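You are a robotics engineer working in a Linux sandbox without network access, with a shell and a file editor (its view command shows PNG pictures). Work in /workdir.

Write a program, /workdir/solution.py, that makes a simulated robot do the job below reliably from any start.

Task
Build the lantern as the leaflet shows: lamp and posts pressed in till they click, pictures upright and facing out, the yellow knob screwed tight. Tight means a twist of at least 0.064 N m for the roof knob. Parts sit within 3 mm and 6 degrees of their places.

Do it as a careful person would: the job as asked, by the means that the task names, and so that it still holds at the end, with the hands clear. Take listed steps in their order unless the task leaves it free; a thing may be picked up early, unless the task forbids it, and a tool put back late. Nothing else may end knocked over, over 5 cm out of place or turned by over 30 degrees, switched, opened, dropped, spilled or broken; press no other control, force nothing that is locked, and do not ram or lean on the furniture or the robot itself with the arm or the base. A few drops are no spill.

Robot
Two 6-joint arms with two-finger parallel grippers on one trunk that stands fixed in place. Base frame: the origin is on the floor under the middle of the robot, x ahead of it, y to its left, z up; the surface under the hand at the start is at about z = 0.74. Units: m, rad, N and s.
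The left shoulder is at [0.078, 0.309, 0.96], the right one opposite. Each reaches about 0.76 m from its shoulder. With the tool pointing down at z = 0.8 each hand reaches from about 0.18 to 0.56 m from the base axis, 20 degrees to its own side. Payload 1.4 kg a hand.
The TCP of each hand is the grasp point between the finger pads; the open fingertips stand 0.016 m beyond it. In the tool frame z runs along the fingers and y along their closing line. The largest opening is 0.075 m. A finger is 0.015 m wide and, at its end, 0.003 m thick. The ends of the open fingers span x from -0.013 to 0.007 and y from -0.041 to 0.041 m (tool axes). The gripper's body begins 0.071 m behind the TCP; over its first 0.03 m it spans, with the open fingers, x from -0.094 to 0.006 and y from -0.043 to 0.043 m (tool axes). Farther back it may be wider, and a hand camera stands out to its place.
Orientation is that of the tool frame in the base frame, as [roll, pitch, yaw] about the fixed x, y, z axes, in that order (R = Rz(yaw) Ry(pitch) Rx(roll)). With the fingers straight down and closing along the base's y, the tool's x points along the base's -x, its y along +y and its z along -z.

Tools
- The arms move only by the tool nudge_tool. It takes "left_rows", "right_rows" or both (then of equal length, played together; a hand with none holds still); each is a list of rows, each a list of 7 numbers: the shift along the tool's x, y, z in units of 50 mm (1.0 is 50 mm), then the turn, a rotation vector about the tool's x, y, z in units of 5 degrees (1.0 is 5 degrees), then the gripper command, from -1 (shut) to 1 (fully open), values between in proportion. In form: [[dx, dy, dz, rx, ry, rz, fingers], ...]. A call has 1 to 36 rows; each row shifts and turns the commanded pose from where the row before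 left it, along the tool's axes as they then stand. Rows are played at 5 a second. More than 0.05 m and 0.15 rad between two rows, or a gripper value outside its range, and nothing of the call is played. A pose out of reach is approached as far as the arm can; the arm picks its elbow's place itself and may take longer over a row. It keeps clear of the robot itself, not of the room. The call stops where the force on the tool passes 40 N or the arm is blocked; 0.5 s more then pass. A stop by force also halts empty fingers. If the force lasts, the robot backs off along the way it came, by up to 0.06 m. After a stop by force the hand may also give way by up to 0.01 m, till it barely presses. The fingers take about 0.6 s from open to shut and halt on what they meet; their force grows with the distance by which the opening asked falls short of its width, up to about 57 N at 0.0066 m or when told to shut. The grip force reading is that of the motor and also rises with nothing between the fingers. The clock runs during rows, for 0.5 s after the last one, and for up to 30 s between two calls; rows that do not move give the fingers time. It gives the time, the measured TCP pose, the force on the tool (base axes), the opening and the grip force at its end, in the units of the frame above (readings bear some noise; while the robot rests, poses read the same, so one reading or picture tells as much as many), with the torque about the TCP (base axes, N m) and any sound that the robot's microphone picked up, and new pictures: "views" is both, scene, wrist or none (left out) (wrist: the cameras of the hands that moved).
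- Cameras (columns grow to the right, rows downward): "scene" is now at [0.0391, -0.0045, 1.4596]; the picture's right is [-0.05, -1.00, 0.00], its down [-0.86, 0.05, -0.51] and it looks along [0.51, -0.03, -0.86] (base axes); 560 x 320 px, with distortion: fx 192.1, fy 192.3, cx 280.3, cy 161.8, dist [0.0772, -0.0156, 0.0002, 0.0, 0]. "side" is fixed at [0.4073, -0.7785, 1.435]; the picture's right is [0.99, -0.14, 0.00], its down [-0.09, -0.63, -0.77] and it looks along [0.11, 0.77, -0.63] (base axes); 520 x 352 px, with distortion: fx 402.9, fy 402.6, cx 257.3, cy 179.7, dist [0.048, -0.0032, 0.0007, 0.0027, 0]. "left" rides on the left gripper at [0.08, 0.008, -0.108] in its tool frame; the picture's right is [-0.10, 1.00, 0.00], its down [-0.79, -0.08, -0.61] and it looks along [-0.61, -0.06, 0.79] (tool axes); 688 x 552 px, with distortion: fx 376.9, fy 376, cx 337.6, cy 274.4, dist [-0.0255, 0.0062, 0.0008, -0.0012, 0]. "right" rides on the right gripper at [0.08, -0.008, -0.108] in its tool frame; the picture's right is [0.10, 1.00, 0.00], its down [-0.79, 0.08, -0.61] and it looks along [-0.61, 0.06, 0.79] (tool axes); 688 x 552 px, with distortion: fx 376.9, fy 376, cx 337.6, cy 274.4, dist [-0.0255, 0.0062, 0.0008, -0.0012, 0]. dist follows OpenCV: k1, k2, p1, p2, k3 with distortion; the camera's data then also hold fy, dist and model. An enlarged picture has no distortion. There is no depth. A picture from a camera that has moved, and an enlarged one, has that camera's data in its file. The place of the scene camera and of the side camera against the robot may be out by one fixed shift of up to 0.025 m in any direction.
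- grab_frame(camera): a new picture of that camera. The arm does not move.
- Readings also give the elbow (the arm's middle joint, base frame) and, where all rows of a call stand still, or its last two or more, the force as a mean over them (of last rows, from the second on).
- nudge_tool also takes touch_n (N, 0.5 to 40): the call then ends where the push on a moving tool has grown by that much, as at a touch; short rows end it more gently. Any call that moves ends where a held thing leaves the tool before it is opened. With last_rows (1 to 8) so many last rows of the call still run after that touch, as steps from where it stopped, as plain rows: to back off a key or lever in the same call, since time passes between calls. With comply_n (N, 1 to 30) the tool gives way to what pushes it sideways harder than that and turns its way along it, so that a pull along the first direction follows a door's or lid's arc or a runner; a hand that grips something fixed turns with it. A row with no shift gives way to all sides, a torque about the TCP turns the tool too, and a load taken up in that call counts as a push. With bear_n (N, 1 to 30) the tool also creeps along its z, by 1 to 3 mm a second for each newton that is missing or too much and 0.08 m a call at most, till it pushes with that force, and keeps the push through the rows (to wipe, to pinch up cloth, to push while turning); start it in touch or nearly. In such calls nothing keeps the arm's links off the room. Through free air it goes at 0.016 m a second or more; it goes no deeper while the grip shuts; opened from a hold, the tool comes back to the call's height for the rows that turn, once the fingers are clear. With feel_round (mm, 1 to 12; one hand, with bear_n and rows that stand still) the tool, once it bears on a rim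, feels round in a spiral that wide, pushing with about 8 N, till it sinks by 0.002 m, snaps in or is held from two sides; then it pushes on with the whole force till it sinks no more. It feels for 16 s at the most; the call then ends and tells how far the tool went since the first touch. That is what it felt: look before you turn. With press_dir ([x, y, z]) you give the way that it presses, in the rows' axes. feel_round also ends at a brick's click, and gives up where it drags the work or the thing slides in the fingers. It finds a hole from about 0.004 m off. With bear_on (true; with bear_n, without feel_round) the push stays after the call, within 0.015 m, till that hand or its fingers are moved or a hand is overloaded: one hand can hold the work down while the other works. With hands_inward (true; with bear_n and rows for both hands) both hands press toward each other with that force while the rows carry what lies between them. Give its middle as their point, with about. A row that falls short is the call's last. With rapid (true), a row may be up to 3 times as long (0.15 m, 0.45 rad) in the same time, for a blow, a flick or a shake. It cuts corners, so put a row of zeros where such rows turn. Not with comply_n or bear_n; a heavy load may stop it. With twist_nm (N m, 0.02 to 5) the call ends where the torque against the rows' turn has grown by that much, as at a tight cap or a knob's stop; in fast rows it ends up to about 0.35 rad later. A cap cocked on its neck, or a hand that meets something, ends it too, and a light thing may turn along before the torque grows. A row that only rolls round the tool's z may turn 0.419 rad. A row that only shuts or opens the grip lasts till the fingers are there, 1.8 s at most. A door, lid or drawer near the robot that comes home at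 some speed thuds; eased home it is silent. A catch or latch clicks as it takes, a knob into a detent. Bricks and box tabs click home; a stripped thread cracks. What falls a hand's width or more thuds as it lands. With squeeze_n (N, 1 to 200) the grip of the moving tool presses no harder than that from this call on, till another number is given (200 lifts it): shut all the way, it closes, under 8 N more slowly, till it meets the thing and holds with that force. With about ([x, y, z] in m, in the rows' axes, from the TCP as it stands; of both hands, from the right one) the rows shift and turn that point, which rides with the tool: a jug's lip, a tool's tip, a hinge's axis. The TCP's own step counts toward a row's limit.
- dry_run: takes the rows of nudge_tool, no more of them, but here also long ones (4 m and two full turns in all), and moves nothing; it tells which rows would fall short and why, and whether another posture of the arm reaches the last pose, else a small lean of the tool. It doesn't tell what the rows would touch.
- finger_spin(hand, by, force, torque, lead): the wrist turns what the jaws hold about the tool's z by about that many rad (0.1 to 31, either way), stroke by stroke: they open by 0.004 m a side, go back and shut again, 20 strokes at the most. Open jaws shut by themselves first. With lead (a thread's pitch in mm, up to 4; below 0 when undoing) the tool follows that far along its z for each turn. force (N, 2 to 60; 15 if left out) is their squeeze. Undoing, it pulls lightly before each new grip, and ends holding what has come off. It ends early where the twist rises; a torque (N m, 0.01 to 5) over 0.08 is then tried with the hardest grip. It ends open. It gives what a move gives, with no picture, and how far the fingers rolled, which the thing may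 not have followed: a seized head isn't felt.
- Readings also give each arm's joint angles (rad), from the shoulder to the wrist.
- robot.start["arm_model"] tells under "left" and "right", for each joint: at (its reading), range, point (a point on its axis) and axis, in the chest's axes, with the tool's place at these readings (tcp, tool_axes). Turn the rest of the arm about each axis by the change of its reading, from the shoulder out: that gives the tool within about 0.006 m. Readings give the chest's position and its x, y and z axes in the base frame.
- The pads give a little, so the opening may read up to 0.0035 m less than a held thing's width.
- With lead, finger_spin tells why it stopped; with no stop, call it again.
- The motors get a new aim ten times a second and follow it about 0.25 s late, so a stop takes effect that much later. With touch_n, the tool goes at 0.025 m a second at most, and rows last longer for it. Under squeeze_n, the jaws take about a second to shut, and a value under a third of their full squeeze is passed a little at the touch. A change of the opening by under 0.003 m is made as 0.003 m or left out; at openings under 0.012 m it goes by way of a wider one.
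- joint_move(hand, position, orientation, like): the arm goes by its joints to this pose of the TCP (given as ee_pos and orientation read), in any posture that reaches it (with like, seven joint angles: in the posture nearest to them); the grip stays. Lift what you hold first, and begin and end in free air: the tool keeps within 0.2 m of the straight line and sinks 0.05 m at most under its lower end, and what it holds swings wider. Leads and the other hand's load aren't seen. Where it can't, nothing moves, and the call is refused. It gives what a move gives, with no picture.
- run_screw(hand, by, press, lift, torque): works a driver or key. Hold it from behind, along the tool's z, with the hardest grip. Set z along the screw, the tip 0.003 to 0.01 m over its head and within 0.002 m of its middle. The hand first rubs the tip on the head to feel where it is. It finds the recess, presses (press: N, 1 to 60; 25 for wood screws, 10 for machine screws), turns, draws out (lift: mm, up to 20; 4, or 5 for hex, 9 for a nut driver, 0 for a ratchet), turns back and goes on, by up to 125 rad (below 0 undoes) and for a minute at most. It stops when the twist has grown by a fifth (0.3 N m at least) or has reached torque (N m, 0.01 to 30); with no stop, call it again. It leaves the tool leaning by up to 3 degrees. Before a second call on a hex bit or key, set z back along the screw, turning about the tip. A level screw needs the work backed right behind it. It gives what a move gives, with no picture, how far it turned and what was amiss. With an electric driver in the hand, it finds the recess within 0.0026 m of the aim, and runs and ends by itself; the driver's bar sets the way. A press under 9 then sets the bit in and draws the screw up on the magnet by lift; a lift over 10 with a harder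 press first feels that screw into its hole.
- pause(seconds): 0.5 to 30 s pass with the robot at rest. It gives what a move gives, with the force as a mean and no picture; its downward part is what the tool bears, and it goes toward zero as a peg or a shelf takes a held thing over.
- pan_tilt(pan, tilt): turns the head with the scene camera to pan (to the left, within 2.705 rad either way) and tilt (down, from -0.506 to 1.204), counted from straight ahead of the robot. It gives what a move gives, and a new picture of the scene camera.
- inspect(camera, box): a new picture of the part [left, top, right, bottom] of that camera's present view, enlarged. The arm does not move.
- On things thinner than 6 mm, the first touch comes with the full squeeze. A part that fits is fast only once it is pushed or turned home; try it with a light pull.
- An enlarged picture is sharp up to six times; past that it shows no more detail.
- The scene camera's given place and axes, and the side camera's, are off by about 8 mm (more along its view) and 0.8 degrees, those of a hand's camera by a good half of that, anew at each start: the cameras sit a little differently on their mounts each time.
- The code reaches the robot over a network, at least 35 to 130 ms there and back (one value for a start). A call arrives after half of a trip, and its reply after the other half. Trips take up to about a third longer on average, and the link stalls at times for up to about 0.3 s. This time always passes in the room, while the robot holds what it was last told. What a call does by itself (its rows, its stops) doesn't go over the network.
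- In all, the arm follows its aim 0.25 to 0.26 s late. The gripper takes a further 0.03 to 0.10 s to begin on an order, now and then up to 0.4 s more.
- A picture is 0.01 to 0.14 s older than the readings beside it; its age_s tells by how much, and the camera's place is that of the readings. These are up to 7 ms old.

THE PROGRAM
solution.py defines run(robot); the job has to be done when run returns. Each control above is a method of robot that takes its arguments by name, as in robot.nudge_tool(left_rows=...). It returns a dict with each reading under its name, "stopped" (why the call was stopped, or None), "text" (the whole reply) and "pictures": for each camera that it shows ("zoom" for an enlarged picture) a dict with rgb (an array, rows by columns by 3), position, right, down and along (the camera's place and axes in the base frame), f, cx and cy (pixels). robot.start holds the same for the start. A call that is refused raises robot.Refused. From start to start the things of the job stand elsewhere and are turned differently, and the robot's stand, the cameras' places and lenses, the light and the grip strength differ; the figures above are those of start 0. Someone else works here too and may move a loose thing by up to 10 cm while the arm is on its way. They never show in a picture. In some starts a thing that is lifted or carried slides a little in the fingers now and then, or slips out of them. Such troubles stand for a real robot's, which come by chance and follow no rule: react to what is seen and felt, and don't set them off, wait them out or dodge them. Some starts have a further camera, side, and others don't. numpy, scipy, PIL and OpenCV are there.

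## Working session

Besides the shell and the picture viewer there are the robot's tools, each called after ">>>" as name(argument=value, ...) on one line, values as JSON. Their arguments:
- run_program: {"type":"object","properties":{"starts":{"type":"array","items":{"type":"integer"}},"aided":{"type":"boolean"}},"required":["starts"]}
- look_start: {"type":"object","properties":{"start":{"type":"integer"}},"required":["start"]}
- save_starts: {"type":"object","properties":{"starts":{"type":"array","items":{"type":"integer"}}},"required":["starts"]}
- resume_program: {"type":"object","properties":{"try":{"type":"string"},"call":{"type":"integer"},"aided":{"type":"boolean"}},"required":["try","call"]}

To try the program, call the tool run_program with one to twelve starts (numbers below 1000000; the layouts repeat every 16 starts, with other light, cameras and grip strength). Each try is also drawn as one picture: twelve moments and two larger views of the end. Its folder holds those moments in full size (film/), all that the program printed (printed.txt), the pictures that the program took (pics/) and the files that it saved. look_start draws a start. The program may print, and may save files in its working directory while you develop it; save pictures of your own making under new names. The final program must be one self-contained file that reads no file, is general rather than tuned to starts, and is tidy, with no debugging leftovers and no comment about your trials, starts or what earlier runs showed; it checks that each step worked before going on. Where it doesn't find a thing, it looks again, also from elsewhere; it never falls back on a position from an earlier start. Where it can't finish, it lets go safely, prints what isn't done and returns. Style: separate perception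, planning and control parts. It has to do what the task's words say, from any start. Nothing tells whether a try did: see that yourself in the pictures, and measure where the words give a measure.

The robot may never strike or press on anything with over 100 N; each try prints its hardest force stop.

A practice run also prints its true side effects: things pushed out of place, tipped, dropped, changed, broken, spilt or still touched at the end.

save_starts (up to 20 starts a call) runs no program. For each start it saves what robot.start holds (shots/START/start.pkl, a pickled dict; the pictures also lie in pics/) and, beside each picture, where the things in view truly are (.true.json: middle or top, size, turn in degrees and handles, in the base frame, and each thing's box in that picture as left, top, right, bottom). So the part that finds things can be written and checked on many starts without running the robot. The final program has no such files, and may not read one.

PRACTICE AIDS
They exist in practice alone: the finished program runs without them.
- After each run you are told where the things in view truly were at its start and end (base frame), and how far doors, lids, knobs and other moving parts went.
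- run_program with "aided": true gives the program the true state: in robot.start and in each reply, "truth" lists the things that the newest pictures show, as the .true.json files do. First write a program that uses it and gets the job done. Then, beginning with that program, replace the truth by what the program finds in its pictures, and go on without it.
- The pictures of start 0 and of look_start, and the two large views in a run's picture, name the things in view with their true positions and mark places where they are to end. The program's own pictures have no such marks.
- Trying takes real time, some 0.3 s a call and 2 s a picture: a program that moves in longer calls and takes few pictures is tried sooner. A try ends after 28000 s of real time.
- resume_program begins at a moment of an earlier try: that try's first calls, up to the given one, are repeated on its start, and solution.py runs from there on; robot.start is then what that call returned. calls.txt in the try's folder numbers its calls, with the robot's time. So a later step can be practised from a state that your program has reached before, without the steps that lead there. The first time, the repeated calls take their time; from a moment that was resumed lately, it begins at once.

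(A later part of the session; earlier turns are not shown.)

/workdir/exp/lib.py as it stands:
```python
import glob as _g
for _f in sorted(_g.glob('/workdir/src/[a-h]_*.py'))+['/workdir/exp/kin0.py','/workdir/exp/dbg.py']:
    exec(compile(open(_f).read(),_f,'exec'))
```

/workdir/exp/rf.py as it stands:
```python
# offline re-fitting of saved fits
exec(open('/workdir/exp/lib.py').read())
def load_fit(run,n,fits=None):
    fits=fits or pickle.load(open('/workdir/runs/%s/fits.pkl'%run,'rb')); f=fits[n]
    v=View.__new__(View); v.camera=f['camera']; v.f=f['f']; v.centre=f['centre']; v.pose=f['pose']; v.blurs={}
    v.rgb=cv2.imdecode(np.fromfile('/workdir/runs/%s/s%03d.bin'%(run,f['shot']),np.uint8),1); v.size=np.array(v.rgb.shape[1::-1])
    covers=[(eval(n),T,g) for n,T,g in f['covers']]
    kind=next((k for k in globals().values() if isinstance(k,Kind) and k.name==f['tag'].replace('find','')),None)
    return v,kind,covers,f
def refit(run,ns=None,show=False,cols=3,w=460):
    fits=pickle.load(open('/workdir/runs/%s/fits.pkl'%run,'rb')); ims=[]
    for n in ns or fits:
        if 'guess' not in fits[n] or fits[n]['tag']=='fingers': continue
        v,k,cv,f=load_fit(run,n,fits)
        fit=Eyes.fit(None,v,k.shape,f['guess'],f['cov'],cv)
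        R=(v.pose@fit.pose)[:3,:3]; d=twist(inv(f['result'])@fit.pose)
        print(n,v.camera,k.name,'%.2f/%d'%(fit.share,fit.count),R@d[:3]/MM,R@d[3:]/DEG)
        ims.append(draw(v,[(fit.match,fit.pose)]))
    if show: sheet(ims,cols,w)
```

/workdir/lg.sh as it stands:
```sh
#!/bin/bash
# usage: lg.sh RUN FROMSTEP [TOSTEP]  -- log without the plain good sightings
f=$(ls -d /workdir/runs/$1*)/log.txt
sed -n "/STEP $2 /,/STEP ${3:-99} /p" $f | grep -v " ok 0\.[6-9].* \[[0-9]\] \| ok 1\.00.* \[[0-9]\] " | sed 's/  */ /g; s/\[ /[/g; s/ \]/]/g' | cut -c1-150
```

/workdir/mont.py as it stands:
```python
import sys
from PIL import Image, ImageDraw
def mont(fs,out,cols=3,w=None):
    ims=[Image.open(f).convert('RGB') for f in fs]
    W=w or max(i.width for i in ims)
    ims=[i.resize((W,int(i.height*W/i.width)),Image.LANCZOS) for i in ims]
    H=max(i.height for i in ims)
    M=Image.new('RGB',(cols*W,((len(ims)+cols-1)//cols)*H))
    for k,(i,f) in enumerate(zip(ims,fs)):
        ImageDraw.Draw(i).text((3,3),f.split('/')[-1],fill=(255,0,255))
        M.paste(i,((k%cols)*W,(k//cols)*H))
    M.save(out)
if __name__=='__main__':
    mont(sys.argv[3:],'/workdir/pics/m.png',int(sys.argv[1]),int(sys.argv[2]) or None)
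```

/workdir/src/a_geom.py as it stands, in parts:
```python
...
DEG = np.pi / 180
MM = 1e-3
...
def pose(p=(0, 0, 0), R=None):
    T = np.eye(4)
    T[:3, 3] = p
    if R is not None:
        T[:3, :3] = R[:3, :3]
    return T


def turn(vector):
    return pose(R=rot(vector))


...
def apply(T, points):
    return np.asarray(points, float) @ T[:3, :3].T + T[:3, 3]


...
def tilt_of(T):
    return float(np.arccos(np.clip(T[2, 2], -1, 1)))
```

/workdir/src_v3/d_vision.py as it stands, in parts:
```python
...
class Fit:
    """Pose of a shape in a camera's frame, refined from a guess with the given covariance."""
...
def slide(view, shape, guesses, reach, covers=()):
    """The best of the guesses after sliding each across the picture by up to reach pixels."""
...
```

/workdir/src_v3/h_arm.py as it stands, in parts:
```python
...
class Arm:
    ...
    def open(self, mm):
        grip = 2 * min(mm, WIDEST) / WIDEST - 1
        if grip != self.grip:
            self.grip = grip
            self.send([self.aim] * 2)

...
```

>>> run_program(starts=[43,44,33,35,37,39,38,46,40,41,47,45])

```text
start 43: the program ran to its end; ended at 1534 s after 711 calls; force stops 0; side effects: none; picture: runs/040_start43/film.png
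truly, at the start (base frame, m): lantern base middle [0.475, -0.212, 0.753], turned 42.0 degrees; picture panel middle [0.45, -0.38, 0.789], turned -90.0 degrees; picture panel middle [0.51, -0.38, 0.789], turned -90.0 degrees; picture panel middle [0.45, -0.49, 0.789], turned -90.0 degrees; picture panel middle [0.51, -0.49, 0.789], turned -90.0 degrees; lantern roof middle [0.314, -0.46, 0.772], turned -147.0 degrees; corner post middle [0.48, 0.095, 0.798], turned -90.0 degrees; corner post middle [0.48, 0.045, 0.798], turned -90.0 degrees; corner post middle [0.48, -0.005, 0.798], turned -90.0 degrees; corner post middle [0.48, -0.055, 0.798], turned -90.0 degrees; candle lamp middle [0.271, -0.21, 0.758], turned -17.0 degrees; roof knob middle [0.273, -0.064, 0.752], turned -30.0 degrees
truly, at the end (base frame, m): lantern base middle [0.323, -0.152, 0.753], turned 68.0 degrees; picture panel middle [0.307, -0.191, 0.811], turned -22.0 degrees; picture panel middle [0.339, -0.113, 0.811], turned 158.0 degrees; picture panel middle [0.362, -0.168, 0.811], turned 68.0 degrees; picture panel middle [0.284, -0.136, 0.811], turned -113.0 degrees; lantern roof middle [0.323, -0.152, 0.883], turned -113.0 degrees; corner post middle [0.346, -0.207, 0.806], turned -19.0 degrees; corner post middle [0.268, -0.175, 0.806], turned 159.0 degrees; corner post middle [0.3, -0.097, 0.806], turned -24.0 degrees; corner post middle [0.378, -0.129, 0.806], turned -24.0 degrees; candle lamp middle [0.323, -0.152, 0.783], turned 157.0 degrees; roof knob middle [0.323, -0.152, 0.921], turned 138.0 degrees
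Setback: the panel is not all the way down
Setback: the panel is not all the way down
END real 2380s cpu 62s

start 44: the program ran to its end; ended at 1445 s after 663 calls; force stops 0; side effects: none; picture: runs/040_start44/film.png
truly, at the start (base frame, m): lantern base middle [0.47, -0.229, 0.753], turned -103.0 degrees; picture panel middle [0.45, -0.38, 0.789], turned -90.0 degrees; picture panel middle [0.51, -0.38, 0.789], turned -90.0 degrees; picture panel middle [0.45, -0.49, 0.789], turned -90.0 degrees; picture panel middle [0.51, -0.49, 0.789], turned -90.0 degrees; lantern roof middle [0.304, -0.249, 0.772], turned 9.0 degrees; corner post middle [0.48, 0.095, 0.798], turned -90.0 degrees; corner post middle [0.48, 0.045, 0.798], turned -90.0 degrees; corner post middle [0.48, -0.005, 0.798], turned -90.0 degrees; corner post middle [0.48, -0.055, 0.798], turned -90.0 degrees; candle lamp middle [0.51, 0.199, 0.758], turned 23.0 degrees; roof knob middle [0.334, 0.065, 0.752], turned -14.0 degrees; leaflet middle [0.706, -0.274, 0.873], turned -81.0 degrees
truly, at the end (base frame, m): lantern base middle [0.327, -0.154, 0.753], turned -113.0 degrees; picture panel middle [0.31, -0.193, 0.811], turned -24.0 degrees; picture panel middle [0.288, -0.138, 0.811], turned -113.0 degrees; picture panel middle [0.366, -0.171, 0.811], turned 67.0 degrees; picture panel middle [0.344, -0.116, 0.811], turned 157.0 degrees; lantern roof middle [0.327, -0.154, 0.883], turned -24.0 degrees; corner post middle [0.349, -0.21, 0.806], turned -24.0 degrees; corner post middle [0.272, -0.176, 0.806], turned 157.0 degrees; corner post middle [0.305, -0.099, 0.806], turned -23.0 degrees; corner post middle [0.382, -0.133, 0.806], turned -23.0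 degrees; candle lamp middle [0.327, -0.155, 0.782], turned 157.0 degrees; roof knob middle [0.327, -0.154, 0.921], turned -177.0 degrees
END real 2366s cpu 61s

start 33: the program ran to its end; ended at 1538 s after 688 calls; force stops 0; side effects: none; picture: runs/040_start33/film.png
truly, at the start (base frame, m): lantern base middle [0.391, 0.0, 0.753], turned 72.0 degrees; picture panel middle [0.45, -0.18, 0.789], turned -90.0 degrees; picture panel middle [0.51, -0.18, 0.789], turned -90.0 degrees; picture panel middle [0.45, -0.29, 0.789], turned -90.0 degrees; picture panel middle [0.51, -0.29, 0.789], turned -90.0 degrees; lantern roof middle [0.321, -0.195, 0.772], turned 72.0 degrees; corner post middle [0.48, 0.295, 0.798], turned -90.0 degrees; corner post middle [0.48, 0.245, 0.798], turned -90.0 degrees; corner post middle [0.48, 0.195, 0.798], turned -90.0 degrees; corner post middle [0.48, 0.145, 0.798], turned -90.0 degrees; candle lamp middle [0.416, 0.344, 0.758], turned -90.0 degrees; roof knob middle [0.547, 0.167, 0.752], turned 44.0 degrees
truly, at the end (base frame, m): lantern base middle [0.287, -0.064, 0.753], turned 179.0 degrees; picture panel middle [0.287, -0.022, 0.811], turned 179.0 degrees; picture panel middle [0.329, -0.064, 0.811], turned 89.0 degrees; picture panel middle [0.245, -0.064, 0.811], turned -91.0 degrees; picture panel middle [0.287, -0.106, 0.811], turned -1.0 degrees; lantern roof middle [0.287, -0.064, 0.883], turned 89.0 degrees; corner post middle [0.329, -0.106, 0.806], turned 179.0 degrees; corner post middle [0.245, -0.105, 0.806], turned 179.0 degrees; corner post middle [0.329, -0.022, 0.806], turned 180.0 degrees; corner post middle [0.245, -0.021, 0.806], turned 179.0 degrees; candle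 lamp middle [0.287, -0.064, 0.783], turned -90.0 degrees; roof knob middle [0.287, -0.064, 0.921], turned 149.0 degrees; cap block middle [0.37, -0.78, 0.755], turned -90.0 degrees
Setback: the lamp is not where it was
END real 2356s cpu 66s

start 35: the program ran to its end; ended at 1413 s after 632 calls; force stops 0; side effects: none; picture: runs/040_start35/film.png
truly, at the start (base frame, m): lantern base middle [0.367, 0.247, 0.753], turned -93.0 degrees; picture panel middle [0.45, -0.28, 0.789], turned -90.0 degrees; picture panel middle [0.51, -0.28, 0.789], turned -90.0 degrees; picture panel middle [0.45, -0.39, 0.789], turned -90.0 degrees; picture panel middle [0.51, -0.39, 0.789], turned -90.0 degrees; lantern roof middle [0.321, -0.218, 0.772], turned -103.0 degrees; corner post middle [0.48, 0.195, 0.798], turned -90.0 degrees; corner post middle [0.48, 0.145, 0.798], turned -90.0 degrees; corner post middle [0.48, 0.095, 0.798], turned -90.0 degrees; corner post middle [0.48, 0.045, 0.798], turned -90.0 degrees; candle lamp middle [0.498, -0.096, 0.758], turned -29.0 degrees; roof knob middle [0.573, 0.2, 0.752], turned 122.0 degrees
truly, at the end (base frame, m): lantern base middle [0.284, -0.07, 0.753], turned 180.0 degrees; picture panel middle [0.242, -0.07, 0.811], turned -90.0 degrees; picture panel middle [0.285, -0.028, 0.811], turned 180.0 degrees; picture panel middle [0.284, -0.112, 0.811], turned 0.0 degrees; picture panel middle [0.326, -0.071, 0.811], turned 90.0 degrees; lantern roof middle [0.284, -0.07, 0.883], turned -91.0 degrees; corner post middle [0.326, -0.112, 0.806], turned -180.0 degrees; corner post middle [0.242, -0.112, 0.806], turned -180.0 degrees; corner post middle [0.326, -0.028, 0.806], turned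 -180.0 degrees; corner post middle [0.242, -0.028, 0.806], turned -179.0 degrees; candle lamp middle [0.284, -0.07, 0.783], turned -1.0 degrees; roof knob middle [0.284, -0.07, 0.921], turned -132.0 degrees
Setback: the knob is not where it was
END real 2171s cpu 55s

start 37: the program ran to its end; ended at 1391 s after 628 calls; force stops 0; side effects: none; picture: runs/040_start37/film.png
truly, at the start (base frame, m): lantern base middle [0.447, -0.018, 0.753], turned -25.0 degrees; picture panel middle [0.45, -0.18, 0.789], turned -90.0 degrees; picture panel middle [0.51, -0.18, 0.789], turned -90.0 degrees; picture panel middle [0.45, -0.29, 0.789], turned -90.0 degrees; picture panel middle [0.51, -0.29, 0.789], turned -90.0 degrees; lantern roof middle [0.317, -0.261, 0.772], turned 121.0 degrees; corner post middle [0.48, 0.295, 0.798], turned -90.0 degrees; corner post middle [0.48, 0.245, 0.798], turned -90.0 degrees; corner post middle [0.48, 0.195, 0.798], turned -90.0 degrees; corner post middle [0.48, 0.145, 0.798], turned -90.0 degrees; candle lamp middle [0.318, 0.328, 0.758], turned 127.0 degrees; roof knob middle [0.553, 0.22, 0.752], turned 58.0 degrees; leaflet middle [0.731, -0.057, 0.873], turned -100.0 degrees
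truly, at the end (base frame, m): lantern base middle [0.283, -0.075, 0.753], turned 92.0 degrees; picture panel middle [0.282, -0.033, 0.811], turned -178.0 degrees; picture panel middle [0.325, -0.074, 0.811], turned 92.0 degrees; picture panel middle [0.242, -0.077, 0.811], turned -88.0 degrees; picture panel middle [0.285, -0.117, 0.811], turned 2.0 degrees; lantern roof middle [0.283, -0.075, 0.883], turned 92.0 degrees; corner post middle [0.327, -0.115, 0.806], turned -175.0 degrees; corner post middle [0.243, -0.119, 0.806], turned -175.0 degrees; corner post middle [0.324, -0.032, 0.806], turned -177.0 degrees; corner post middle [0.24, -0.035, 0.806], turned -175.0 degrees; candle lamp middle [0.283, -0.075, 0.783], turned -88.0 degrees; roof knob middle [0.283, -0.075, 0.921], turned -130.0 degrees; cap block middle [0.37, -0.78, 0.755], turned -90.0 degrees
Setback: the lamp is not where it was
END real 2184s cpu 60s

start 39: the program ran to its end; ended at 434 s after 227 calls; force stops 0; side effects: none; picture: runs/040_start39/film.png
truly, at the start (base frame, m): lantern base middle [0.422, -0.003, 0.753], turned -107.0 degrees; picture panel middle [0.45, -0.18, 0.789], turned -90.0 degrees; picture panel middle [0.51, -0.18, 0.789], turned -90.0 degrees; picture panel middle [0.45, -0.29, 0.789], turned -90.0 degrees; picture panel middle [0.51, -0.29, 0.789], turned -90.0 degrees; lantern roof middle [0.339, -0.241, 0.772], turned 157.0 degrees; corner post middle [0.48, 0.295, 0.798], turned -90.0 degrees; corner post middle [0.48, 0.245, 0.798], turned -90.0 degrees; corner post middle [0.48, 0.195, 0.798], turned -90.0 degrees; corner post middle [0.48, 0.145, 0.798], turned -90.0 degrees; candle lamp middle [0.489, 0.383,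 0.758], turned -135.0 degrees; roof knob middle [0.536, 0.079, 0.752], turned 80.0 degrees
truly, at the end (base frame, m): lantern base middle [0.337, 0.011, 0.753], turned -105.0 degrees; picture panel middle [0.45, -0.18, 0.789], turned -90.0 degrees; picture panel middle [0.51, -0.18, 0.789], turned -90.0 degrees; picture panel middle [0.45, -0.29, 0.789], turned -90.0 degrees; picture panel middle [0.51, -0.29, 0.789], turned -90.0 degrees; lantern roof middle [0.339, -0.241, 0.772], turned 157.0 degrees; corner post middle [0.48, 0.295, 0.798], turned -90.0 degrees; corner post middle [0.48, 0.245, 0.798], turned -90.0 degrees; corner post middle [0.48, 0.195, 0.798], turned -90.0 degrees; corner post middle [0.48, 0.145, 0.798], turned -90.0 degrees; candle lamp middle [0.337, 0.011, 0.783], turned 76.0 degrees; roof knob middle [0.536, 0.079, 0.752], turned 80.0 degrees; cap block middle [0.37, -0.78, 0.755], turned -90.0 degrees
Setback: the lamp is not where it was
Setback: the lamp is not where it was
Setback: the roof is not where it was
Setback: the roof is not where it was
Setback: the roof is not where it was
Setback: the roof is not where it was
Setback: the roof is not where it was
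Setback: the roof is not where it was
GAVE UP the base
END real 579s cpu 38s

start 38: the program ran to its end; ended at 1484 s after 644 calls; force stops 0; side effects: none; picture: runs/040_start38/film.png
truly, at the start (base frame, m): lantern base middle [0.489, -0.047, 0.753], turned -81.0 degrees; picture panel middle [0.5, -0.23, 0.789], turned -90.0 degrees; picture panel middle [0.56, -0.23, 0.789], turned -90.0 degrees; picture panel middle [0.5, -0.34, 0.789], turned -90.0 degrees; picture panel middle [0.56, -0.34, 0.789], turned -90.0 degrees; lantern roof middle [0.361, -0.308, 0.772], turned 60.0 degrees; corner post middle [0.53, 0.245, 0.798], turned -90.0 degrees; corner post middle [0.53, 0.195, 0.798], turned -90.0 degrees; corner post middle [0.53, 0.145, 0.798], turned -90.0 degrees; corner post middle [0.53, 0.095, 0.798], turned -90.0 degrees; candle lamp middle [0.353, 0.312, 0.758], turned -111.0 degrees; roof knob middle [0.331, -0.109, 0.752], turned -93.0 degrees; cap block middle [0.42, -0.83, 0.755], turned -90.0 degrees
truly, at the end (base frame, m): lantern base middle [0.302, -0.102, 0.753], turned 90.0 degrees; picture panel middle [0.261, -0.102, 0.811], turned -90.0 degrees; picture panel middle [0.303, -0.06, 0.811], turned 179.0 degrees; picture panel middle [0.302, -0.145, 0.811], turned 0.0 degrees; picture panel middle [0.344, -0.102, 0.811], turned 90.0 degrees; lantern roof middle [0.302, -0.102, 0.883], turned 89.0 degrees; corner post middle [0.344, -0.144, 0.806], turned -179.0 degrees; corner post middle [0.26, -0.144, 0.806], turned -180.0 degrees; corner post middle [0.345, -0.06, 0.806], turned -180.0 degrees; corner post middle [0.261, -0.06, 0.806], turned -179.0 degrees; candle lamp middle [0.302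, -0.102, 0.783], turned -91.0 degrees; roof knob middle [0.302, -0.102, 0.921], turned -1.0 degrees
Setback: the roof is not where it was
END real 2299s cpu 53s

start 46: the program ran to its end; ended at 1541 s after 679 calls; force stops 0; side effects: none; picture: runs/040_start46/film.png
truly, at the start (base frame, m): lantern base middle [0.311, 0.011, 0.753], turned -161.0 degrees; picture panel middle [0.45, -0.13, 0.789], turned -90.0 degrees; picture panel middle [0.51, -0.13, 0.789], turned -90.0 degrees; picture panel middle [0.45, -0.24, 0.789], turned -90.0 degrees; picture panel middle [0.51, -0.24, 0.789], turned -90.0 degrees; lantern roof middle [0.309, -0.231, 0.772], turned -114.0 degrees; corner post middle [0.48, 0.345, 0.798], turned -90.0 degrees; corner post middle [0.48, 0.295, 0.798], turned -90.0 degrees; corner post middle [0.48, 0.245, 0.798], turned -90.0 degrees; corner post middle [0.48, 0.195, 0.798], turned -90.0 degrees; candle lamp middle [0.531, 0.287, 0.758], turned 47.0 degrees; roof knob middle [0.242, 0.135, 0.752], turned -54.0 degrees; cap block middle [0.37, -0.73, 0.755], turned -90.0 degrees
truly, at the end (base frame, m): lantern base middle [0.281, -0.068, 0.753], turned -179.0 degrees; picture panel middle [0.28, -0.025, 0.811], turned -179.0 degrees; picture panel middle [0.323, -0.067, 0.811], turned 91.0 degrees; picture panel middle [0.239, -0.068, 0.811], turned -89.0 degrees; picture panel middle [0.282, -0.11, 0.811], turned 1.0 degrees; lantern roof middle [0.281, -0.068, 0.883], turned -90.0 degrees; corner post middle [0.324, -0.109, 0.806], turned -179.0 degrees; corner post middle [0.24, -0.11, 0.806], turned -179.0 degrees; corner post middle [0.322, -0.025, 0.806], turned -178.0 degrees; corner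 post middle [0.238, -0.026, 0.806], turned -179.0 degrees; candle lamp middle [0.281, -0.068, 0.783], turned 92.0 degrees; roof knob middle [0.281, -0.068, 0.921], turned 51.0 degrees; cap block middle [0.37, -0.73, 0.755], turned -90.0 degrees
END real 2371s cpu 80s

start 40: the program ran to its end; ended at 1506 s after 677 calls; force stops 0; side effects: none; picture: runs/040_start40/film.png
truly, at the start (base frame, m): lantern base middle [0.329, -0.02, 0.753], turned 112.0 degrees; picture panel middle [0.45, -0.18, 0.789], turned -90.0 degrees; picture panel middle [0.51, -0.18, 0.789], turned -90.0 degrees; picture panel middle [0.45, -0.29, 0.789], turned -90.0 degrees; picture panel middle [0.51, -0.29, 0.789], turned -90.0 degrees; lantern roof middle [0.3, -0.24, 0.772], turned -48.0 degrees; corner post middle [0.48, 0.295, 0.798], turned -90.0 degrees; corner post middle [0.48, 0.245, 0.798], turned -90.0 degrees; corner post middle [0.48, 0.195, 0.798], turned -90.0 degrees; corner post middle [0.48, 0.145, 0.798], turned -90.0 degrees; candle lamp middle [0.48, 0.034, 0.758], turned -94.0 degrees; roof knob middle [0.478, -0.061, 0.752], turned 3.0 degrees; cap block middle [0.37, -0.78, 0.755], turned -90.0 degrees; leaflet middle [0.709, 0.004, 0.873], turned -99.0 degrees
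truly, at the end (base frame, m): lantern base middle [0.286, -0.071, 0.753], turned 89.0 degrees; picture panel middle [0.243, -0.07, 0.811], turned -92.0 degrees; picture panel middle [0.287, -0.03, 0.811], turned 178.0 degrees; picture panel middle [0.284, -0.114, 0.811], turned -1.0 degrees; picture panel middle [0.327, -0.073, 0.811], turned 88.0 degrees; lantern roof middle [0.286, -0.071, 0.883], turned 88.0 degrees; corner post middle [0.326, -0.115, 0.806], turned 179.0 degrees; corner post middle [0.242, -0.112, 0.806], turned 178.0 degrees; corner post middle [0.329, -0.031, 0.806], turned 179.0 degrees; corner post middle [0.245, -0.028, 0.806], turned 179.0 degrees; candle lamp middle [0.286, -0.071, 0.783], turned -92.0 degrees; roof knob middle [0.286, -0.071, 0.921], turned -94.0 degrees; cap block middle [0.37, -0.78, 0.755], turned -90.0 degrees
END real 2307s cpu 60s

start 41: the program ran to its end; ended at 1827 s after 839 calls; force stops 0; side effects: none; picture: runs/040_start41/film.png
truly, at the start (base frame, m): lantern base middle [0.308, 0.043, 0.753], turned -23.0 degrees; picture panel middle [0.45, -0.18, 0.789], turned -90.0 degrees; picture panel middle [0.51, -0.18, 0.789], turned -90.0 degrees; picture panel middle [0.45, -0.29, 0.789], turned -90.0 degrees; picture panel middle [0.51, -0.29, 0.789], turned -90.0 degrees; lantern roof middle [0.315, -0.209, 0.772], turned -117.0 degrees; corner post middle [0.48, 0.295, 0.798], turned -90.0 degrees; corner post middle [0.48, 0.245, 0.798], turned -90.0 degrees; corner post middle [0.48, 0.195, 0.798], turned -90.0 degrees; corner post middle [0.48, 0.145, 0.798], turned -90.0 degrees; candle lamp middle [0.583, 0.38, 0.758], turned -85.0 degrees; roof knob middle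 [0.576, 0.308, 0.752], turned -37.0 degrees; cap block middle [0.37, -0.78, 0.755], turned -90.0 degrees
truly, at the end (base frame, m): lantern base middle [0.306, -0.1, 0.753], turned 44.0 degrees; picture panel middle [0.277, -0.07, 0.811], turned -136.0 degrees; picture panel middle [0.276, -0.13, 0.811], turned -46.0 degrees; picture panel middle [0.335, -0.13, 0.811], turned 44.0 degrees; picture panel middle [0.336, -0.071, 0.811], turned 134.0 degrees; lantern roof middle [0.306, -0.1, 0.883], turned -136.0 degrees; corner post middle [0.305, -0.16, 0.806], turned -135.0 degrees; corner post middle [0.365, -0.101, 0.806], turned -135.0 degrees; corner post middle [0.247, -0.1, 0.806], turned 136.0 degrees; corner post middle [0.307, -0.041, 0.806], turned -135.0 degrees; candle lamp middle [0.306, -0.1, 0.783], turned 134.0 degrees; roof knob middle [0.306, -0.1, 0.921], turned 142.0 degrees; cap block middle [0.37, -0.78, 0.755], turned -90.0 degrees
Setback: the panel is not all the way down
Setback: the knob is not where it was
Setback: the knob is not where it was
Setback: the knob is not where it was
Setback: the knob is not where it was
END real 2659s cpu 82s

start 47: the program ran to its end; ended at 1491 s after 648 calls; force stops 0; side effects: none; picture: runs/040_start47/film.png
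truly, at the start (base frame, m): lantern base middle [0.485, -0.007, 0.753], turned 141.0 degrees; picture panel middle [0.45, -0.18, 0.789], turned -90.0 degrees; picture panel middle [0.51, -0.18, 0.789], turned -90.0 degrees; picture panel middle [0.45, -0.29, 0.789], turned -90.0 degrees; picture panel middle [0.51, -0.29, 0.789], turned -90.0 degrees; lantern roof middle [0.298, -0.231, 0.772], turned -79.0 degrees; corner post middle [0.48, 0.295, 0.798], turned -90.0 degrees; corner post middle [0.48, 0.245, 0.798], turned -90.0 degrees; corner post middle [0.48, 0.195, 0.798], turned -90.0 degrees; corner post middle [0.48, 0.145, 0.798], turned -90.0 degrees; candle lamp middle [0.35, 0.339, 0.758], turned -46.0 degrees; roof knob middle [0.576, 0.23, 0.752], turned -52.0 degrees; leaflet middle [0.693, -0.041, 0.873], turned -90.0 degrees
truly, at the end (base frame, m): lantern base middle [0.286, -0.068, 0.753], turned 90.0 degrees; picture panel middle [0.285, -0.025, 0.811], turned -180.0 degrees; picture panel middle [0.327, -0.067, 0.811], turned 90.0 degrees; picture panel middle [0.244, -0.067, 0.811], turned -90.0 degrees; picture panel middle [0.286, -0.11, 0.811], turned 0.0 degrees; lantern roof middle [0.286, -0.068, 0.883], turned -90.0 degrees; corner post middle [0.328, -0.11, 0.806], turned 180.0 degrees; corner post middle [0.244, -0.11, 0.806], turned 180.0 degrees; corner post middle [0.327, -0.026, 0.806], turned -180.0 degrees; corner post middle [0.243, -0.026, 0.806], turned 180.0 degrees; candle lamp middle [0.286, -0.068, 0.783], turned 91.0 degrees; roof knob middle [0.286, -0.068, 0.921], turned 0.0 degrees; cap block middle [0.37, -0.78, 0.755], turned -90.0 degrees
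END real 2302s cpu 59s

start 45: the program ran to its end; ended at 1434 s after 632 calls; force stops 0; side effects: none; picture: runs/040_start45/film.png
truly, at the start (base frame, m): lantern base middle [0.383, -0.08, 0.753], turned 161.0 degrees; picture panel middle [0.45, -0.28, 0.789], turned -90.0 degrees; picture panel middle [0.51, -0.28, 0.789], turned -90.0 degrees; picture panel middle [0.45, -0.39, 0.789], turned -90.0 degrees; picture panel middle [0.51, -0.39, 0.789], turned -90.0 degrees; lantern roof middle [0.286, -0.352, 0.772], turned 168.0 degrees; corner post middle [0.48, 0.195, 0.798], turned -90.0 degrees; corner post middle [0.48, 0.145, 0.798], turned -90.0 degrees; corner post middle [0.48, 0.095, 0.798], turned -90.0 degrees; corner post middle [0.48, 0.045, 0.798], turned -90.0 degrees; candle lamp middle [0.253, -0.192, 0.758], turned -81.0 degrees; roof knob middle [0.305, 0.107, 0.752], turned -14.0 degrees; leaflet middle [0.674, -0.184, 0.873], turned -82.0 degrees
truly, at the end (base frame, m): lantern base middle [0.294, -0.068, 0.753], turned -180.0 degrees; picture panel middle [0.252, -0.068, 0.811], turned -90.0 degrees; picture panel middle [0.294, -0.026, 0.811], turned -180.0 degrees; picture panel middle [0.294, -0.11, 0.811], turned 0.0 degrees; picture panel middle [0.336, -0.068, 0.811], turned 90.0 degrees; lantern roof middle [0.294, -0.068, 0.883], turned -90.0 degrees; corner post middle [0.336, -0.109, 0.806], turned -179.0 degrees; corner post middle [0.252, -0.11, 0.806], turned -179.0 degrees; corner post middle [0.336, -0.025, 0.806], turned -179.0 degrees; corner post middle [0.252, -0.026, 0.806], turned -179.0 degrees; candle lamp middle [0.294, -0.068, 0.783], turned -180.0 degrees; roof knob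 middle [0.294, -0.068, 0.921], turned -41.0 degrees
END real 2289s cpu 60s
```

```bash
cd /workdir && grep -B7 -A2 "SETBACK" runs/040_start39/log.txt | cut -c1-150 | head -48; echo ======; grep -B6 -A3 "SETBACK the knob" runs/040_start41/log.txt | cut -c1-150 | head -44
```

```text
[102]   watch [ 0.7  0.2  1.   1.  -0.   0.9] aside 0.8
[106]     v048 left base ok 0.93/106 [1] [ 0.3  0.2 -0.1] [-0.2  0.3  0.1]
[106]     v049 left lamp ok 1.00/48 [0] [-0.1  0.2  0.8] [-0.3 -0.   0. ]
[106]   left True False [-0.1 -0.1  1.4  0.1 -0.2  0. ]
[106]   PLAN lamp from [299.7   0.7 784.4] right w38 c=0.7 tilt -0 yaw -17 -> [299.7   0.7 767.4]  0.1s
[110]     v050 right lamp NOT SEEN 0.00/0 [] [0. 0. 0.] [-0.  0.  0.]
[111]     v051 right lamp NOT SEEN 0.00/0 [] [0. 0. 0.] [0. 0. 0.]
[111]   SETBACK the lamp is not where it was
[116]     v052 scene lamp ok 1.00/64 [0] [-0.   0.4  1.1] [-0.1  0.3 -0.4]
[116]   PLAN lamp from [299.9   0.9 783.9] right w38 c=0.9 tilt 0 yaw 73 -> [299.8   0.9 766.9]  0.1s
[118]     v053 right lamp NOT SEEN 0.00/0 [] [0. 0. 0.] [ 0. -0. -0.]
[119]     v054 right lamp NOT SEEN 0.00/0 [] [0. 0. 0.] [0. 0. 0.]
[119]   SETBACK the lamp is not where it was
[124]     v055 scene lamp ok 1.00/64 [0] [-0.   0.3  1. ] [-0.1  0.3 -0.4]
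[124]   PLAN lamp from [299.9   0.9 783.9] left w38 c=0.9 tilt -0 yaw -107 -> [299.8   0.9 766.9]  0.1s
--
[145]     v062 scene knob NOT SEEN 0.00/0 [] [0. 0. 0.] [0. 0. 0.]
[146]     v063 scene base ok 1.00/161 [1] [-0.2 -0.   0.2] [0.2 0.2 0. ]
[147]     v064 scene knob NOT SEEN 0.00/0 [] [0. 0. 0.] [0. 0. 0.]
[148]     v065 scene roof ok 1.00/219 [3] [-0.3  0.3  0.9] [ 0.1  0.2 -0. ]
[148]   PLAN roof from [ 292.1 -251.4  772.4] right w26 c=0.4 tilt -20 yaw 64 -> [ 320.  -539.8  739.7]  0.6s
[153]     v066 right roof NOT SEEN 0.20/28 [] [4.6 8.8 5.3] [ 3.1 -0.6 -0.4]
[154]     v067 right roof NOT SEEN 0.22/26 [] [3.2 7.  5.3] [ 5.7 -1.3 -0.5]
[154]   SETBACK the roof is not where it was
[158]     v068 scene base ok 1.00/257 [0] [-0.1 -0.   0.2] [-0. -0.  0.]
[161]     v069 find scene roof 1.00/220 [ 291.6 -250.9  774. ] yaw 64 tilt 1
[162]     v070 scene knob ok 0.95/142 [1] [0.2 0.  0.2] [-0.   0.1 -0. ]
[163]     v071 scene base ok 1.00/256 [0] [-0.1  0.   0.1] [-0. -0. -0.]
[164]     v072 scene knob ok 0.95/149 [1] [0.2 0.  0.2] [-0.   0.  -0.1]
[165]     v073 scene roof ok 1.00/218 [3] [-0.3  0.2  0.6] [ 0.1  0.3 -0. ]
[165]   PLAN roof from [ 292.2 -251.1  772.7] right w26 c=0.7 tilt -20 yaw 64 -> [ 320.  -539.9  740. ]  0.6s
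[167]     v074 right roof NOT SEEN 0.13/18 [] [2.4 9.7 4.7] [ 3.  -0.5 -0.1]
[168]     v075 right roof NOT SEEN 0.20/31 [] [3.4 7.7 8.7] [ 0.8  0.8 -0.9]
[168]   SETBACK the roof is not where it was
[172]     v076 scene base ok 1.00/256 [0] [-0.   0.   0.1] [-0. -0. -0.]
[175]     v077 find scene roof 1.00/218 [ 291.8 -250.7  773.9] yaw 64 tilt 1
[176]     v078 scene knob ok 0.95/145 [0] [0.1 0.  0.2] [-0.   0.  -0.1]
[177]     v079 scene base ok 1.00/256 [0] [-0.   0.   0.1] [-0. -0. -0.]
[178]     v080 scene knob ok 0.96/147 [0] [0.1 0.  0.2] [ 0.   0.1 -0.1]
[179]     v081 scene roof ok 1.00/219 [3] [-0.3  0.2  0.5] [ 0.1  0.3 -0. ]
[179]   PLAN roof from [ 292.3 -251.   772.7] right w26 c=0.8 tilt 0 yaw 64 -> [ 319.9 -529.9  740. ]  0.3s
[181]     v082 right roof NOT SEEN 0.06/10 [] [ 0.6 -0.6 -0. ] [-0.1 -0.  -0.2]
[182]     v083 right roof NOT SEEN 0.10/15 [] [0.8 1.7 0.7] [ 1.3 -0.7 -1.2]
[182]   SETBACK the roof is not where it was
[186]     v084 scene base ok 1.00/256 [0] [-0.  0.  0.] [ 0. -0. -0.]
[189]     v085 find scene roof 1.00/224 [ 292.1 -250.8  773. ] yaw 64 tilt 0
[190]     v086 scene knob ok 0.94/160 [0] [ 0.1 -0.   0.1] [ 0.   0.1 -0. ]
[191]     v087 scene base ok 1.00/257 [0] [-0.  0.  0.] [-0. -0. -0.]
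======
[546]     v279 find scene knob 0.41/54 [330.2 361.  752.5] yaw -82 tilt 92
[546]   SEARCH knob
[552]     v280 find right knob 0.73/51 [322.5 377.1 747.8] yaw -62 tilt 91
[554]   PLAN knob from [324.  369.3 752.3] left w25 c=0.7 tilt 31 yaw 111 -> [470. 420. 740.]  0.6s
[557]     v281 left knob NOT SEEN 0.30/59 [] [  9.3 -12.    0.9] [-0.1  0.  -1.2]
[558]     v282 left knob NOT SEEN 0.46/61 [] [  9.9 -11.1  -1.9] [-2.4 -1.8 -1.7]
[558]   SETBACK the knob is not where it was
[564]     v283 find scene knob 0.41/58 [330.5 361.4 752.6] yaw -88 tilt 92
[564]   SEARCH knob
[569]     v284 find right knob 0.67/47 [322.3 380.2 747.8] yaw -115 tilt 91
--
[582]     v290 find right knob 0.67/45 [321.6 383.7 747.9] yaw -123 tilt 91
[583]     v291 find right knob 0.58/42 [325.1 362.8 754.8] yaw -110 tilt 91
[584]     v292 find right knob 0.68/38 [319.4 404.7 741.7] yaw 1 tilt 91
[586]   PLAN knob from [323.9 378.  753.8] left w25 c=0.7 tilt 31 yaw 99 -> [420.  40. 740.]  0.5s
[588]     v293 left knob NOT SEEN 0.41/54 [] [  7.1 -18.8   2. ] [-2.  -4.9 -1.5]
[589]     v294 left knob NOT SEEN 0.45/72 [] [  5.3 -18.2  -6. ] [ 3.  -4.  -5.6]
[589]   SETBACK the knob is not where it was
[595]     v295 find scene knob 0.40/56 [332.  361.2 752.8] yaw -73 tilt 90
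[595]   SEARCH knob
[600]     v296 find right knob 0.67/47 [321.5 383.6 747.4] yaw -113 tilt 91
--
[613]     v302 find right knob 0.69/47 [322.1 379.7 749.2] yaw -19 tilt 91
[614]     v303 find right knob 0.65/35 [320.5 400.4 743.5] yaw -172 tilt 90
[615]     v304 find right knob 0.66/47 [324.7 361.6 755.3] yaw -101 tilt 93
[617]   PLAN knob from [323.2 374.1 752.3] left w25 c=1.0 tilt 31 yaw 111 -> [470. 420. 740.]  0.6s
[619]     v305 left knob NOT SEEN 0.37/60 [] [ 10.  -16.5   0.8] [-3.4  7.2 -1.4]
[620]     v306 left knob NOT SEEN 0.35/51 [] [  5.9 -16.5  -1.5] [-4.4  5.8 -8. ]
[620]   SETBACK the knob is not where it was
[626]     v307 find scene knob 0.40/60 [332.2 361.3 752.8] yaw -74 tilt 90
[626]   SEARCH knob
[631]     v308 find right knob 0.72/50 [321.9 384.1 747.4] yaw -102 tilt 91
--
[642]     v312 find right knob 0.67/44 [321.1 386.6 747.3] yaw -121 tilt 91
[643]     v313 find right knob 0.59/43 [324.7 365.3 754.5] yaw -82 tilt 91
[644]     v314 find right knob 0.69/46 [327.5 348.3 760.4] yaw 17 tilt 90
[646]   PLAN knob from [324.3 367.9 752.1] left w25 c=1.5 tilt -47 yaw -68 -> [370. 280. 740.]  0.7s
[648]     v315 left knob NOT SEEN 0.39/65 [] [ 1.7 -7.6  2. ] [ 1.3 -2.8 -2.2]
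[649]     v316 left knob NOT SEEN 0.41/71 [] [-0.4 -5.   2.4] [ 4.3 -0.1 -4.8]
[649]   SETBACK the knob is not where it was
[655]     v317 find scene knob 0.40/54 [330.2 361.5 752.5] yaw -69 tilt 92
[655]   SEARCH knob
[660]     v318 find right knob 0.72/51 [321.4 383.4 747.9] yaw -125 tilt 91
```

```bash
cd /workdir && ./lg.sh 040_start39 1 2 | cut -c1-150 | head -30; sed -n '/STEP 1 /,/STEP 2 /p' runs/040_start39/log.txt | cut -c1-140; echo =====; sed -n '/STEP 14 /,/SEARCH/p' runs/040_start41/log.txt | cut -c1-140; A=runs/040_start39; B=runs/040_start41; python mont.py 4 400 $A/v050* $A/v066* $A/v067* $A/v082* $B/v276* $B/v277* $B/v279* $B/v280* $B/v281* $B/v284* $B/v315* $B/v318*
```

```text
[17] STEP 1 checking the arms real 37s
[18] v009 mount left True 0.99 [9]
[20] v011 left roof ok 0.92/261 [10] [-0.3 -1.6 0.3] [0.7 -0.4 0.3]
[25] v013 left base NOT SEEN 0.26/47 [] [-3. -3.6 0.4] [0.5 0.8 1.2]
[28] v015 mount right True 0.99 [1]
[30] v016 right base ok 1.00/148 [37] [-74.4 15.3 -2.8] [-0.6 -1.2 3.1]
[32] v017 right roof NOT SEEN 0.22/33 [] [12.5 7.1 3.1] [0.2 -0.4 -1.4]
[35] v020 right roof NOT SEEN 0.03/10 [] [0.6 0. 0.2] [-0.1 0.3 0.]
[36] STEP 2 finding the parts real 114s
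[17] STEP 1 checking the arms real 37s
[18]     v009 mount left True 0.99 [9]
[20]     v010 left base ok 0.99/276 [1] [8.7 8.3 9.4] [-1.2 -2.5 -0.7]
[20]     v011 left roof ok 0.92/261 [10] [-0.3 -1.6  0.3] [ 0.7 -0.4  0.3]
[22]     v012 left base ok 0.87/240 [1] [-1.6 -5.4  3. ] [-1.3 -0.5  0.4]
[25]     v013 left base NOT SEEN 0.26/47 [] [-3.  -3.6  0.4] [0.5 0.8 1.2]
[25]     v014 left roof ok 0.96/180 [2] [ 3.   0.9 -0.5] [-0.3  0.1  0.1]
[28]     v015 mount right True 0.99 [1]
[30]     v016 right base ok 1.00/148 [37] [-74.4  15.3  -2.8] [-0.6 -1.2  3.1]
[32]     v017 right roof NOT SEEN 0.22/33 [] [12.5  7.1  3.1] [ 0.2 -0.4 -1.4]
[32]     v018 right base ok 0.88/142 [9] [  2.5 -10.3   1.6] [-0.9 -0.2 -0.1]
[35]     v019 right base ok 0.96/261 [9] [-3.6 12.   8.7] [ 1.8 -0.1 -0.3]
[35]     v020 right roof NOT SEEN 0.03/10 [] [0.6 0.  0.2] [-0.1  0.3  0. ]
[36] STEP 2 finding the parts real 114s
=====
[518] STEP 14 the knob real 1531s
[519]     v270 scene base ok 1.00/108 [1] [ 0.1  0.4 -0.1] [-0.1 -0.4  0.1]
[520]     v271 scene knob ok 0.94/150 [0] [-0.   0.   0.1] [-0.1 -0.1  0.1]
[520]   PLAN knob from [579.4 309.  752.4] left w25 c=2.2 tilt -35 yaw -36 -> [328.1 342.4 752.3] STAGE 4.7s
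[524]     v272 left knob ok 0.99/101 [1] [-0.5 -0.1 -0.1] [ 0.4 -0.6 -0.3]
[526]     settle [2.8 1.6] [-0.6 -1.5  0.3] [0.3 0.1 0.1]
[528]     settle [0.4] [0.3 0.1 0.5] [-0.2 -0.2 -0.1]
[529]     v273 left knob ok 0.70/45 [1] [-0.3 -0.4 -0.3] [ 1.5 -1.1  0. ]
[531]   closed 24.7 
[533]     v274 left knob NOT SEEN 0.47/22 [] [-0.1  0.  -0.2] [ 0.2 -0.1 -0.2]
[534]     v275 left knob ok 0.58/25 [1] [ 1.2 -1.1 -1.1] [1.1 1.  2.4]
[534]   hold w 24.7 [-0.8 -0.3  1.8 -1.5  1.3 -1.8] [True]
[536]     v276 left knob ok 0.63/27 [0] [-0.   0.2 -0.1] [-0.6  0.6  0.4]
[536]   hold w 24.7 [-0.2 -0.1  0.2 -0.9  0.6  0.1] [True]
[537]     settle [0.9] [-0.4 -1.7  0.7] [-0.2  0.1 -0.2]
[542]     v277 left knob NOT SEEN 0.50/51 [] [1.3 0.2 0.5] [ 0.5 -4.   3.4]
[543]     v278 scene base ok 0.95/99 [1] [ 0.   0.1 -0.1] [-0.1 -0.4  0. ]
[546]     v279 find scene knob 0.41/54 [330.2 361.  752.5] yaw -82 tilt 92
[546]   SEARCH knob
```

View /workdir/pics/m.png

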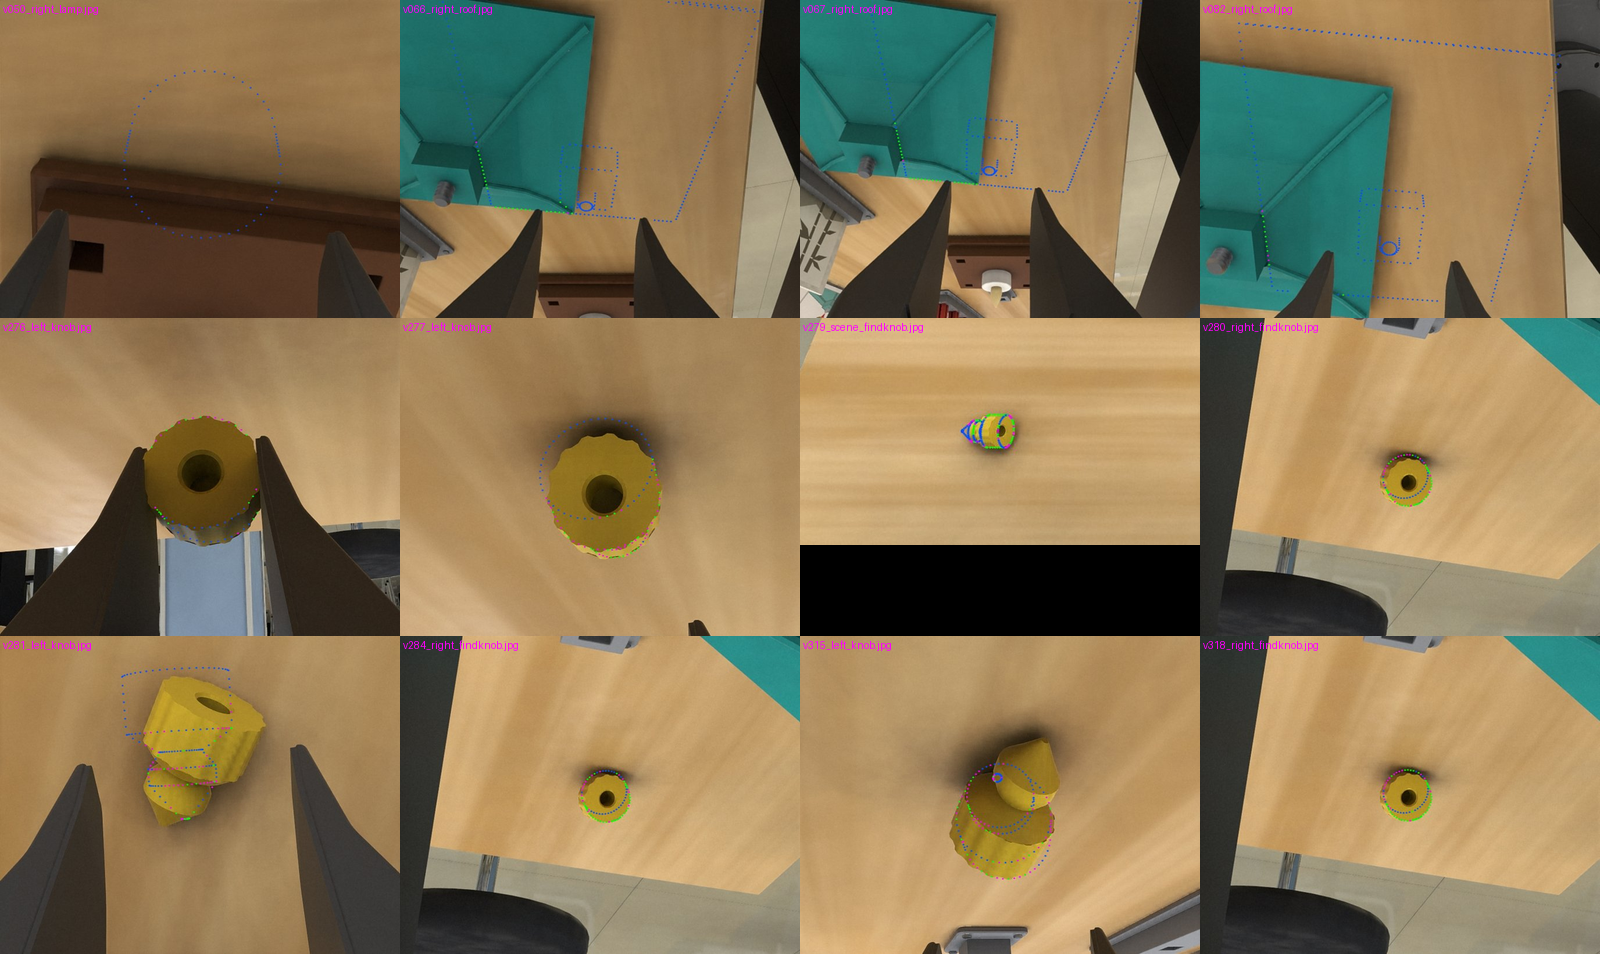

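```bash
cd /workdir && cat > exp/kn.py <<'EOF'
exec(open('/workdir/exp/rf.py').read())
for n in (277,281,315):
    v,k,cv,f=load_fit('040_start41',n)
    G=f['guess']; best=None; C=v.pose
    rng=np.random.default_rng(0)
    for i in range(150):
        mid=apply(G,k.shape.middle)
        T=pose(mid)@turn(rng.normal(0,0.3,3))@pose(-mid)@G
        T=slide(v,k.shape,[T],120,cv)[1]
        fit=Fit(v,k.shape,T,cov(10,15),14,cv); fit=Fit(v,k.shape,T,cov(10,15),6,cv,fit.pose)
        if best is None or fit.score>best.score: best=fit
    up=G[:3,:3]@(C@G)[2,:3]
    print(n,best.share,'tilt guess %.0f fit %.0f'%(tilt_of(C@G)/DEG,tilt_of(C@best.pose)/DEG),'dz',(apply(C@best.pose,[0,0,.012])-apply(C@G,[0,0,.012]))/MM)
EOF
python exp/kn.py; grep -v "settle\|^\[[0-9]*\]     v" runs/040_start43/log.txt | grep -B12 -A10 "SETBACK the panel" | cut -c1-130 | head -64
```

```text
277 0.8125 tilt guess 90 fit 109 dz [0.7  2.93 0.78]
281 0.9901960784313726 tilt guess 90 fit 109 dz [ 3.81 -7.8   2.93]
315 1.0 tilt guess 90 fit 109 dz [ 2.31 -3.12  2.08]
[412]   hold w 2.3 [-0.1  0.1 -0.1  0.   0.2  0.1] [True]
[414]   hold w 2.3 [ 3.3 -0.7  1.5 -0.3 -0.7  0.2] [True, True, True, True]
[414]   watch [ -0.5  -0.2 108.3   0.2  -1.1   0.1] aside 0.5
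[421]   watch [-1.1 -0.  92.5 -0.3  0.1 -0.4] aside 1.1
[425]   watch [-0.2 -0.3 94.2 -0.5  0.4 -0.1] aside 0.4
[427]       push 3 [-0.7 -0.7 -5.8]
[428]   watch [-2.4  0.1 81.1 -0.4  1.3 -0. ] aside 2.4
[430]   watch [-2.3 -0.4 36.7 -0.3  0.5 -0.2] aside 2.3
[432]   watch [-2.9 -0.5  4.2 -0.2  0.6 -0.1] aside 2.9
[433]       push 3 [ 0.1 -0.4 -0.1]
[434]       push 5 [-0.7  0.5 -0. ]
[438]   left True False [-0.4 -0.   2.4 -0.  -1.7 -0.1]
[438]   SETBACK the panel is not all the way down
[441]   PLAN panel from [ 278.5 -134.9  813.4] right w3 c=0.6 tilt -22 yaw 68 -> [ 279.  -133.7  768.4]  0.1s
[451]   closed 2.3 
[452]       push 3 [-0.4 -0.3 -0.3]
[453]       push 5 [-0.  -0.1  0. ]
[457]   left True False [-0.1  0.   0.8 -0.  -0.1 -0.3]
[457] STEP 12 panel 4 real 1302s
[458]   PLAN panel from [ 505.8 -377.3  789. ] right w3 c=0.6 tilt -10 yaw 90 -> [ 334.  -110.4  765.9]  0.1s
[470]   closed 2.3 
[472]   hold w 2.3 [ 0.5 -0.1 -0.1  0.3  1.   0.1] [True]
[474]   hold w 2.3 [ 1.9 -0.4  1.3 -0.5 -1.5  0.1] [True, None, None, True]
[474]   watch [  2.1  -0.1 105.4   0.5  -1.6   0.1] aside 2.1
[481]   watch [ 0.1 -0.3 95.4 -0.1 -0.3 -0.3] aside 0.5
[483]       push 3 [-1.4 -0.  -6.4]
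[484]   watch [-1.9 -0.4 82.1  0.   0.5 -0. ] aside 1.9
[486]   watch [-1.9 -0.2 40.   0.1  0.6  0.1] aside 1.9
[488]   watch [-2.7 -0.4  4.1  0.1  0.7 -0.2] aside 2.7
[489]       push 3 [ 0.1 -0.3  0.1]
[490]       push 5 [-0.1  0.1 -0.4]
[494]   left True False [-0.5  0.4  2.1  0.2 -1.4  0.6]
[494]   SETBACK the panel is not all the way down
[497]   PLAN panel from [ 332.9 -110.   813. ] right w3 c=0.6 tilt -21 yaw -23 -> [ 333.9 -110.3  768. ]  0.2s
[506]   closed 2.3 
[507]       push 3 [-0.3  0.2 -0.4]
[508]       push 5 [-0.2  0.  -0.3]
[512]   left True False [ 0.   0.1  0.7 -0.   0.1  0.5]
[512] STEP 13 the roof real 1468s
[516]   PLAN roof from [ 308.9 -458.1  772.4] right w26 c=0.5 tilt -30 yaw 33 -> [ 317.9 -149.5  849.9]  0.1s
[525]   closed 25.5 
[527]   hold w 25.5 [ 0.2 -0.  -0.3  0.  -0.   0.1] [True]
[530]   watch [ 0.8 -1.6 20.8 -0.1 -0.3 -0.3] aside 1.9
```

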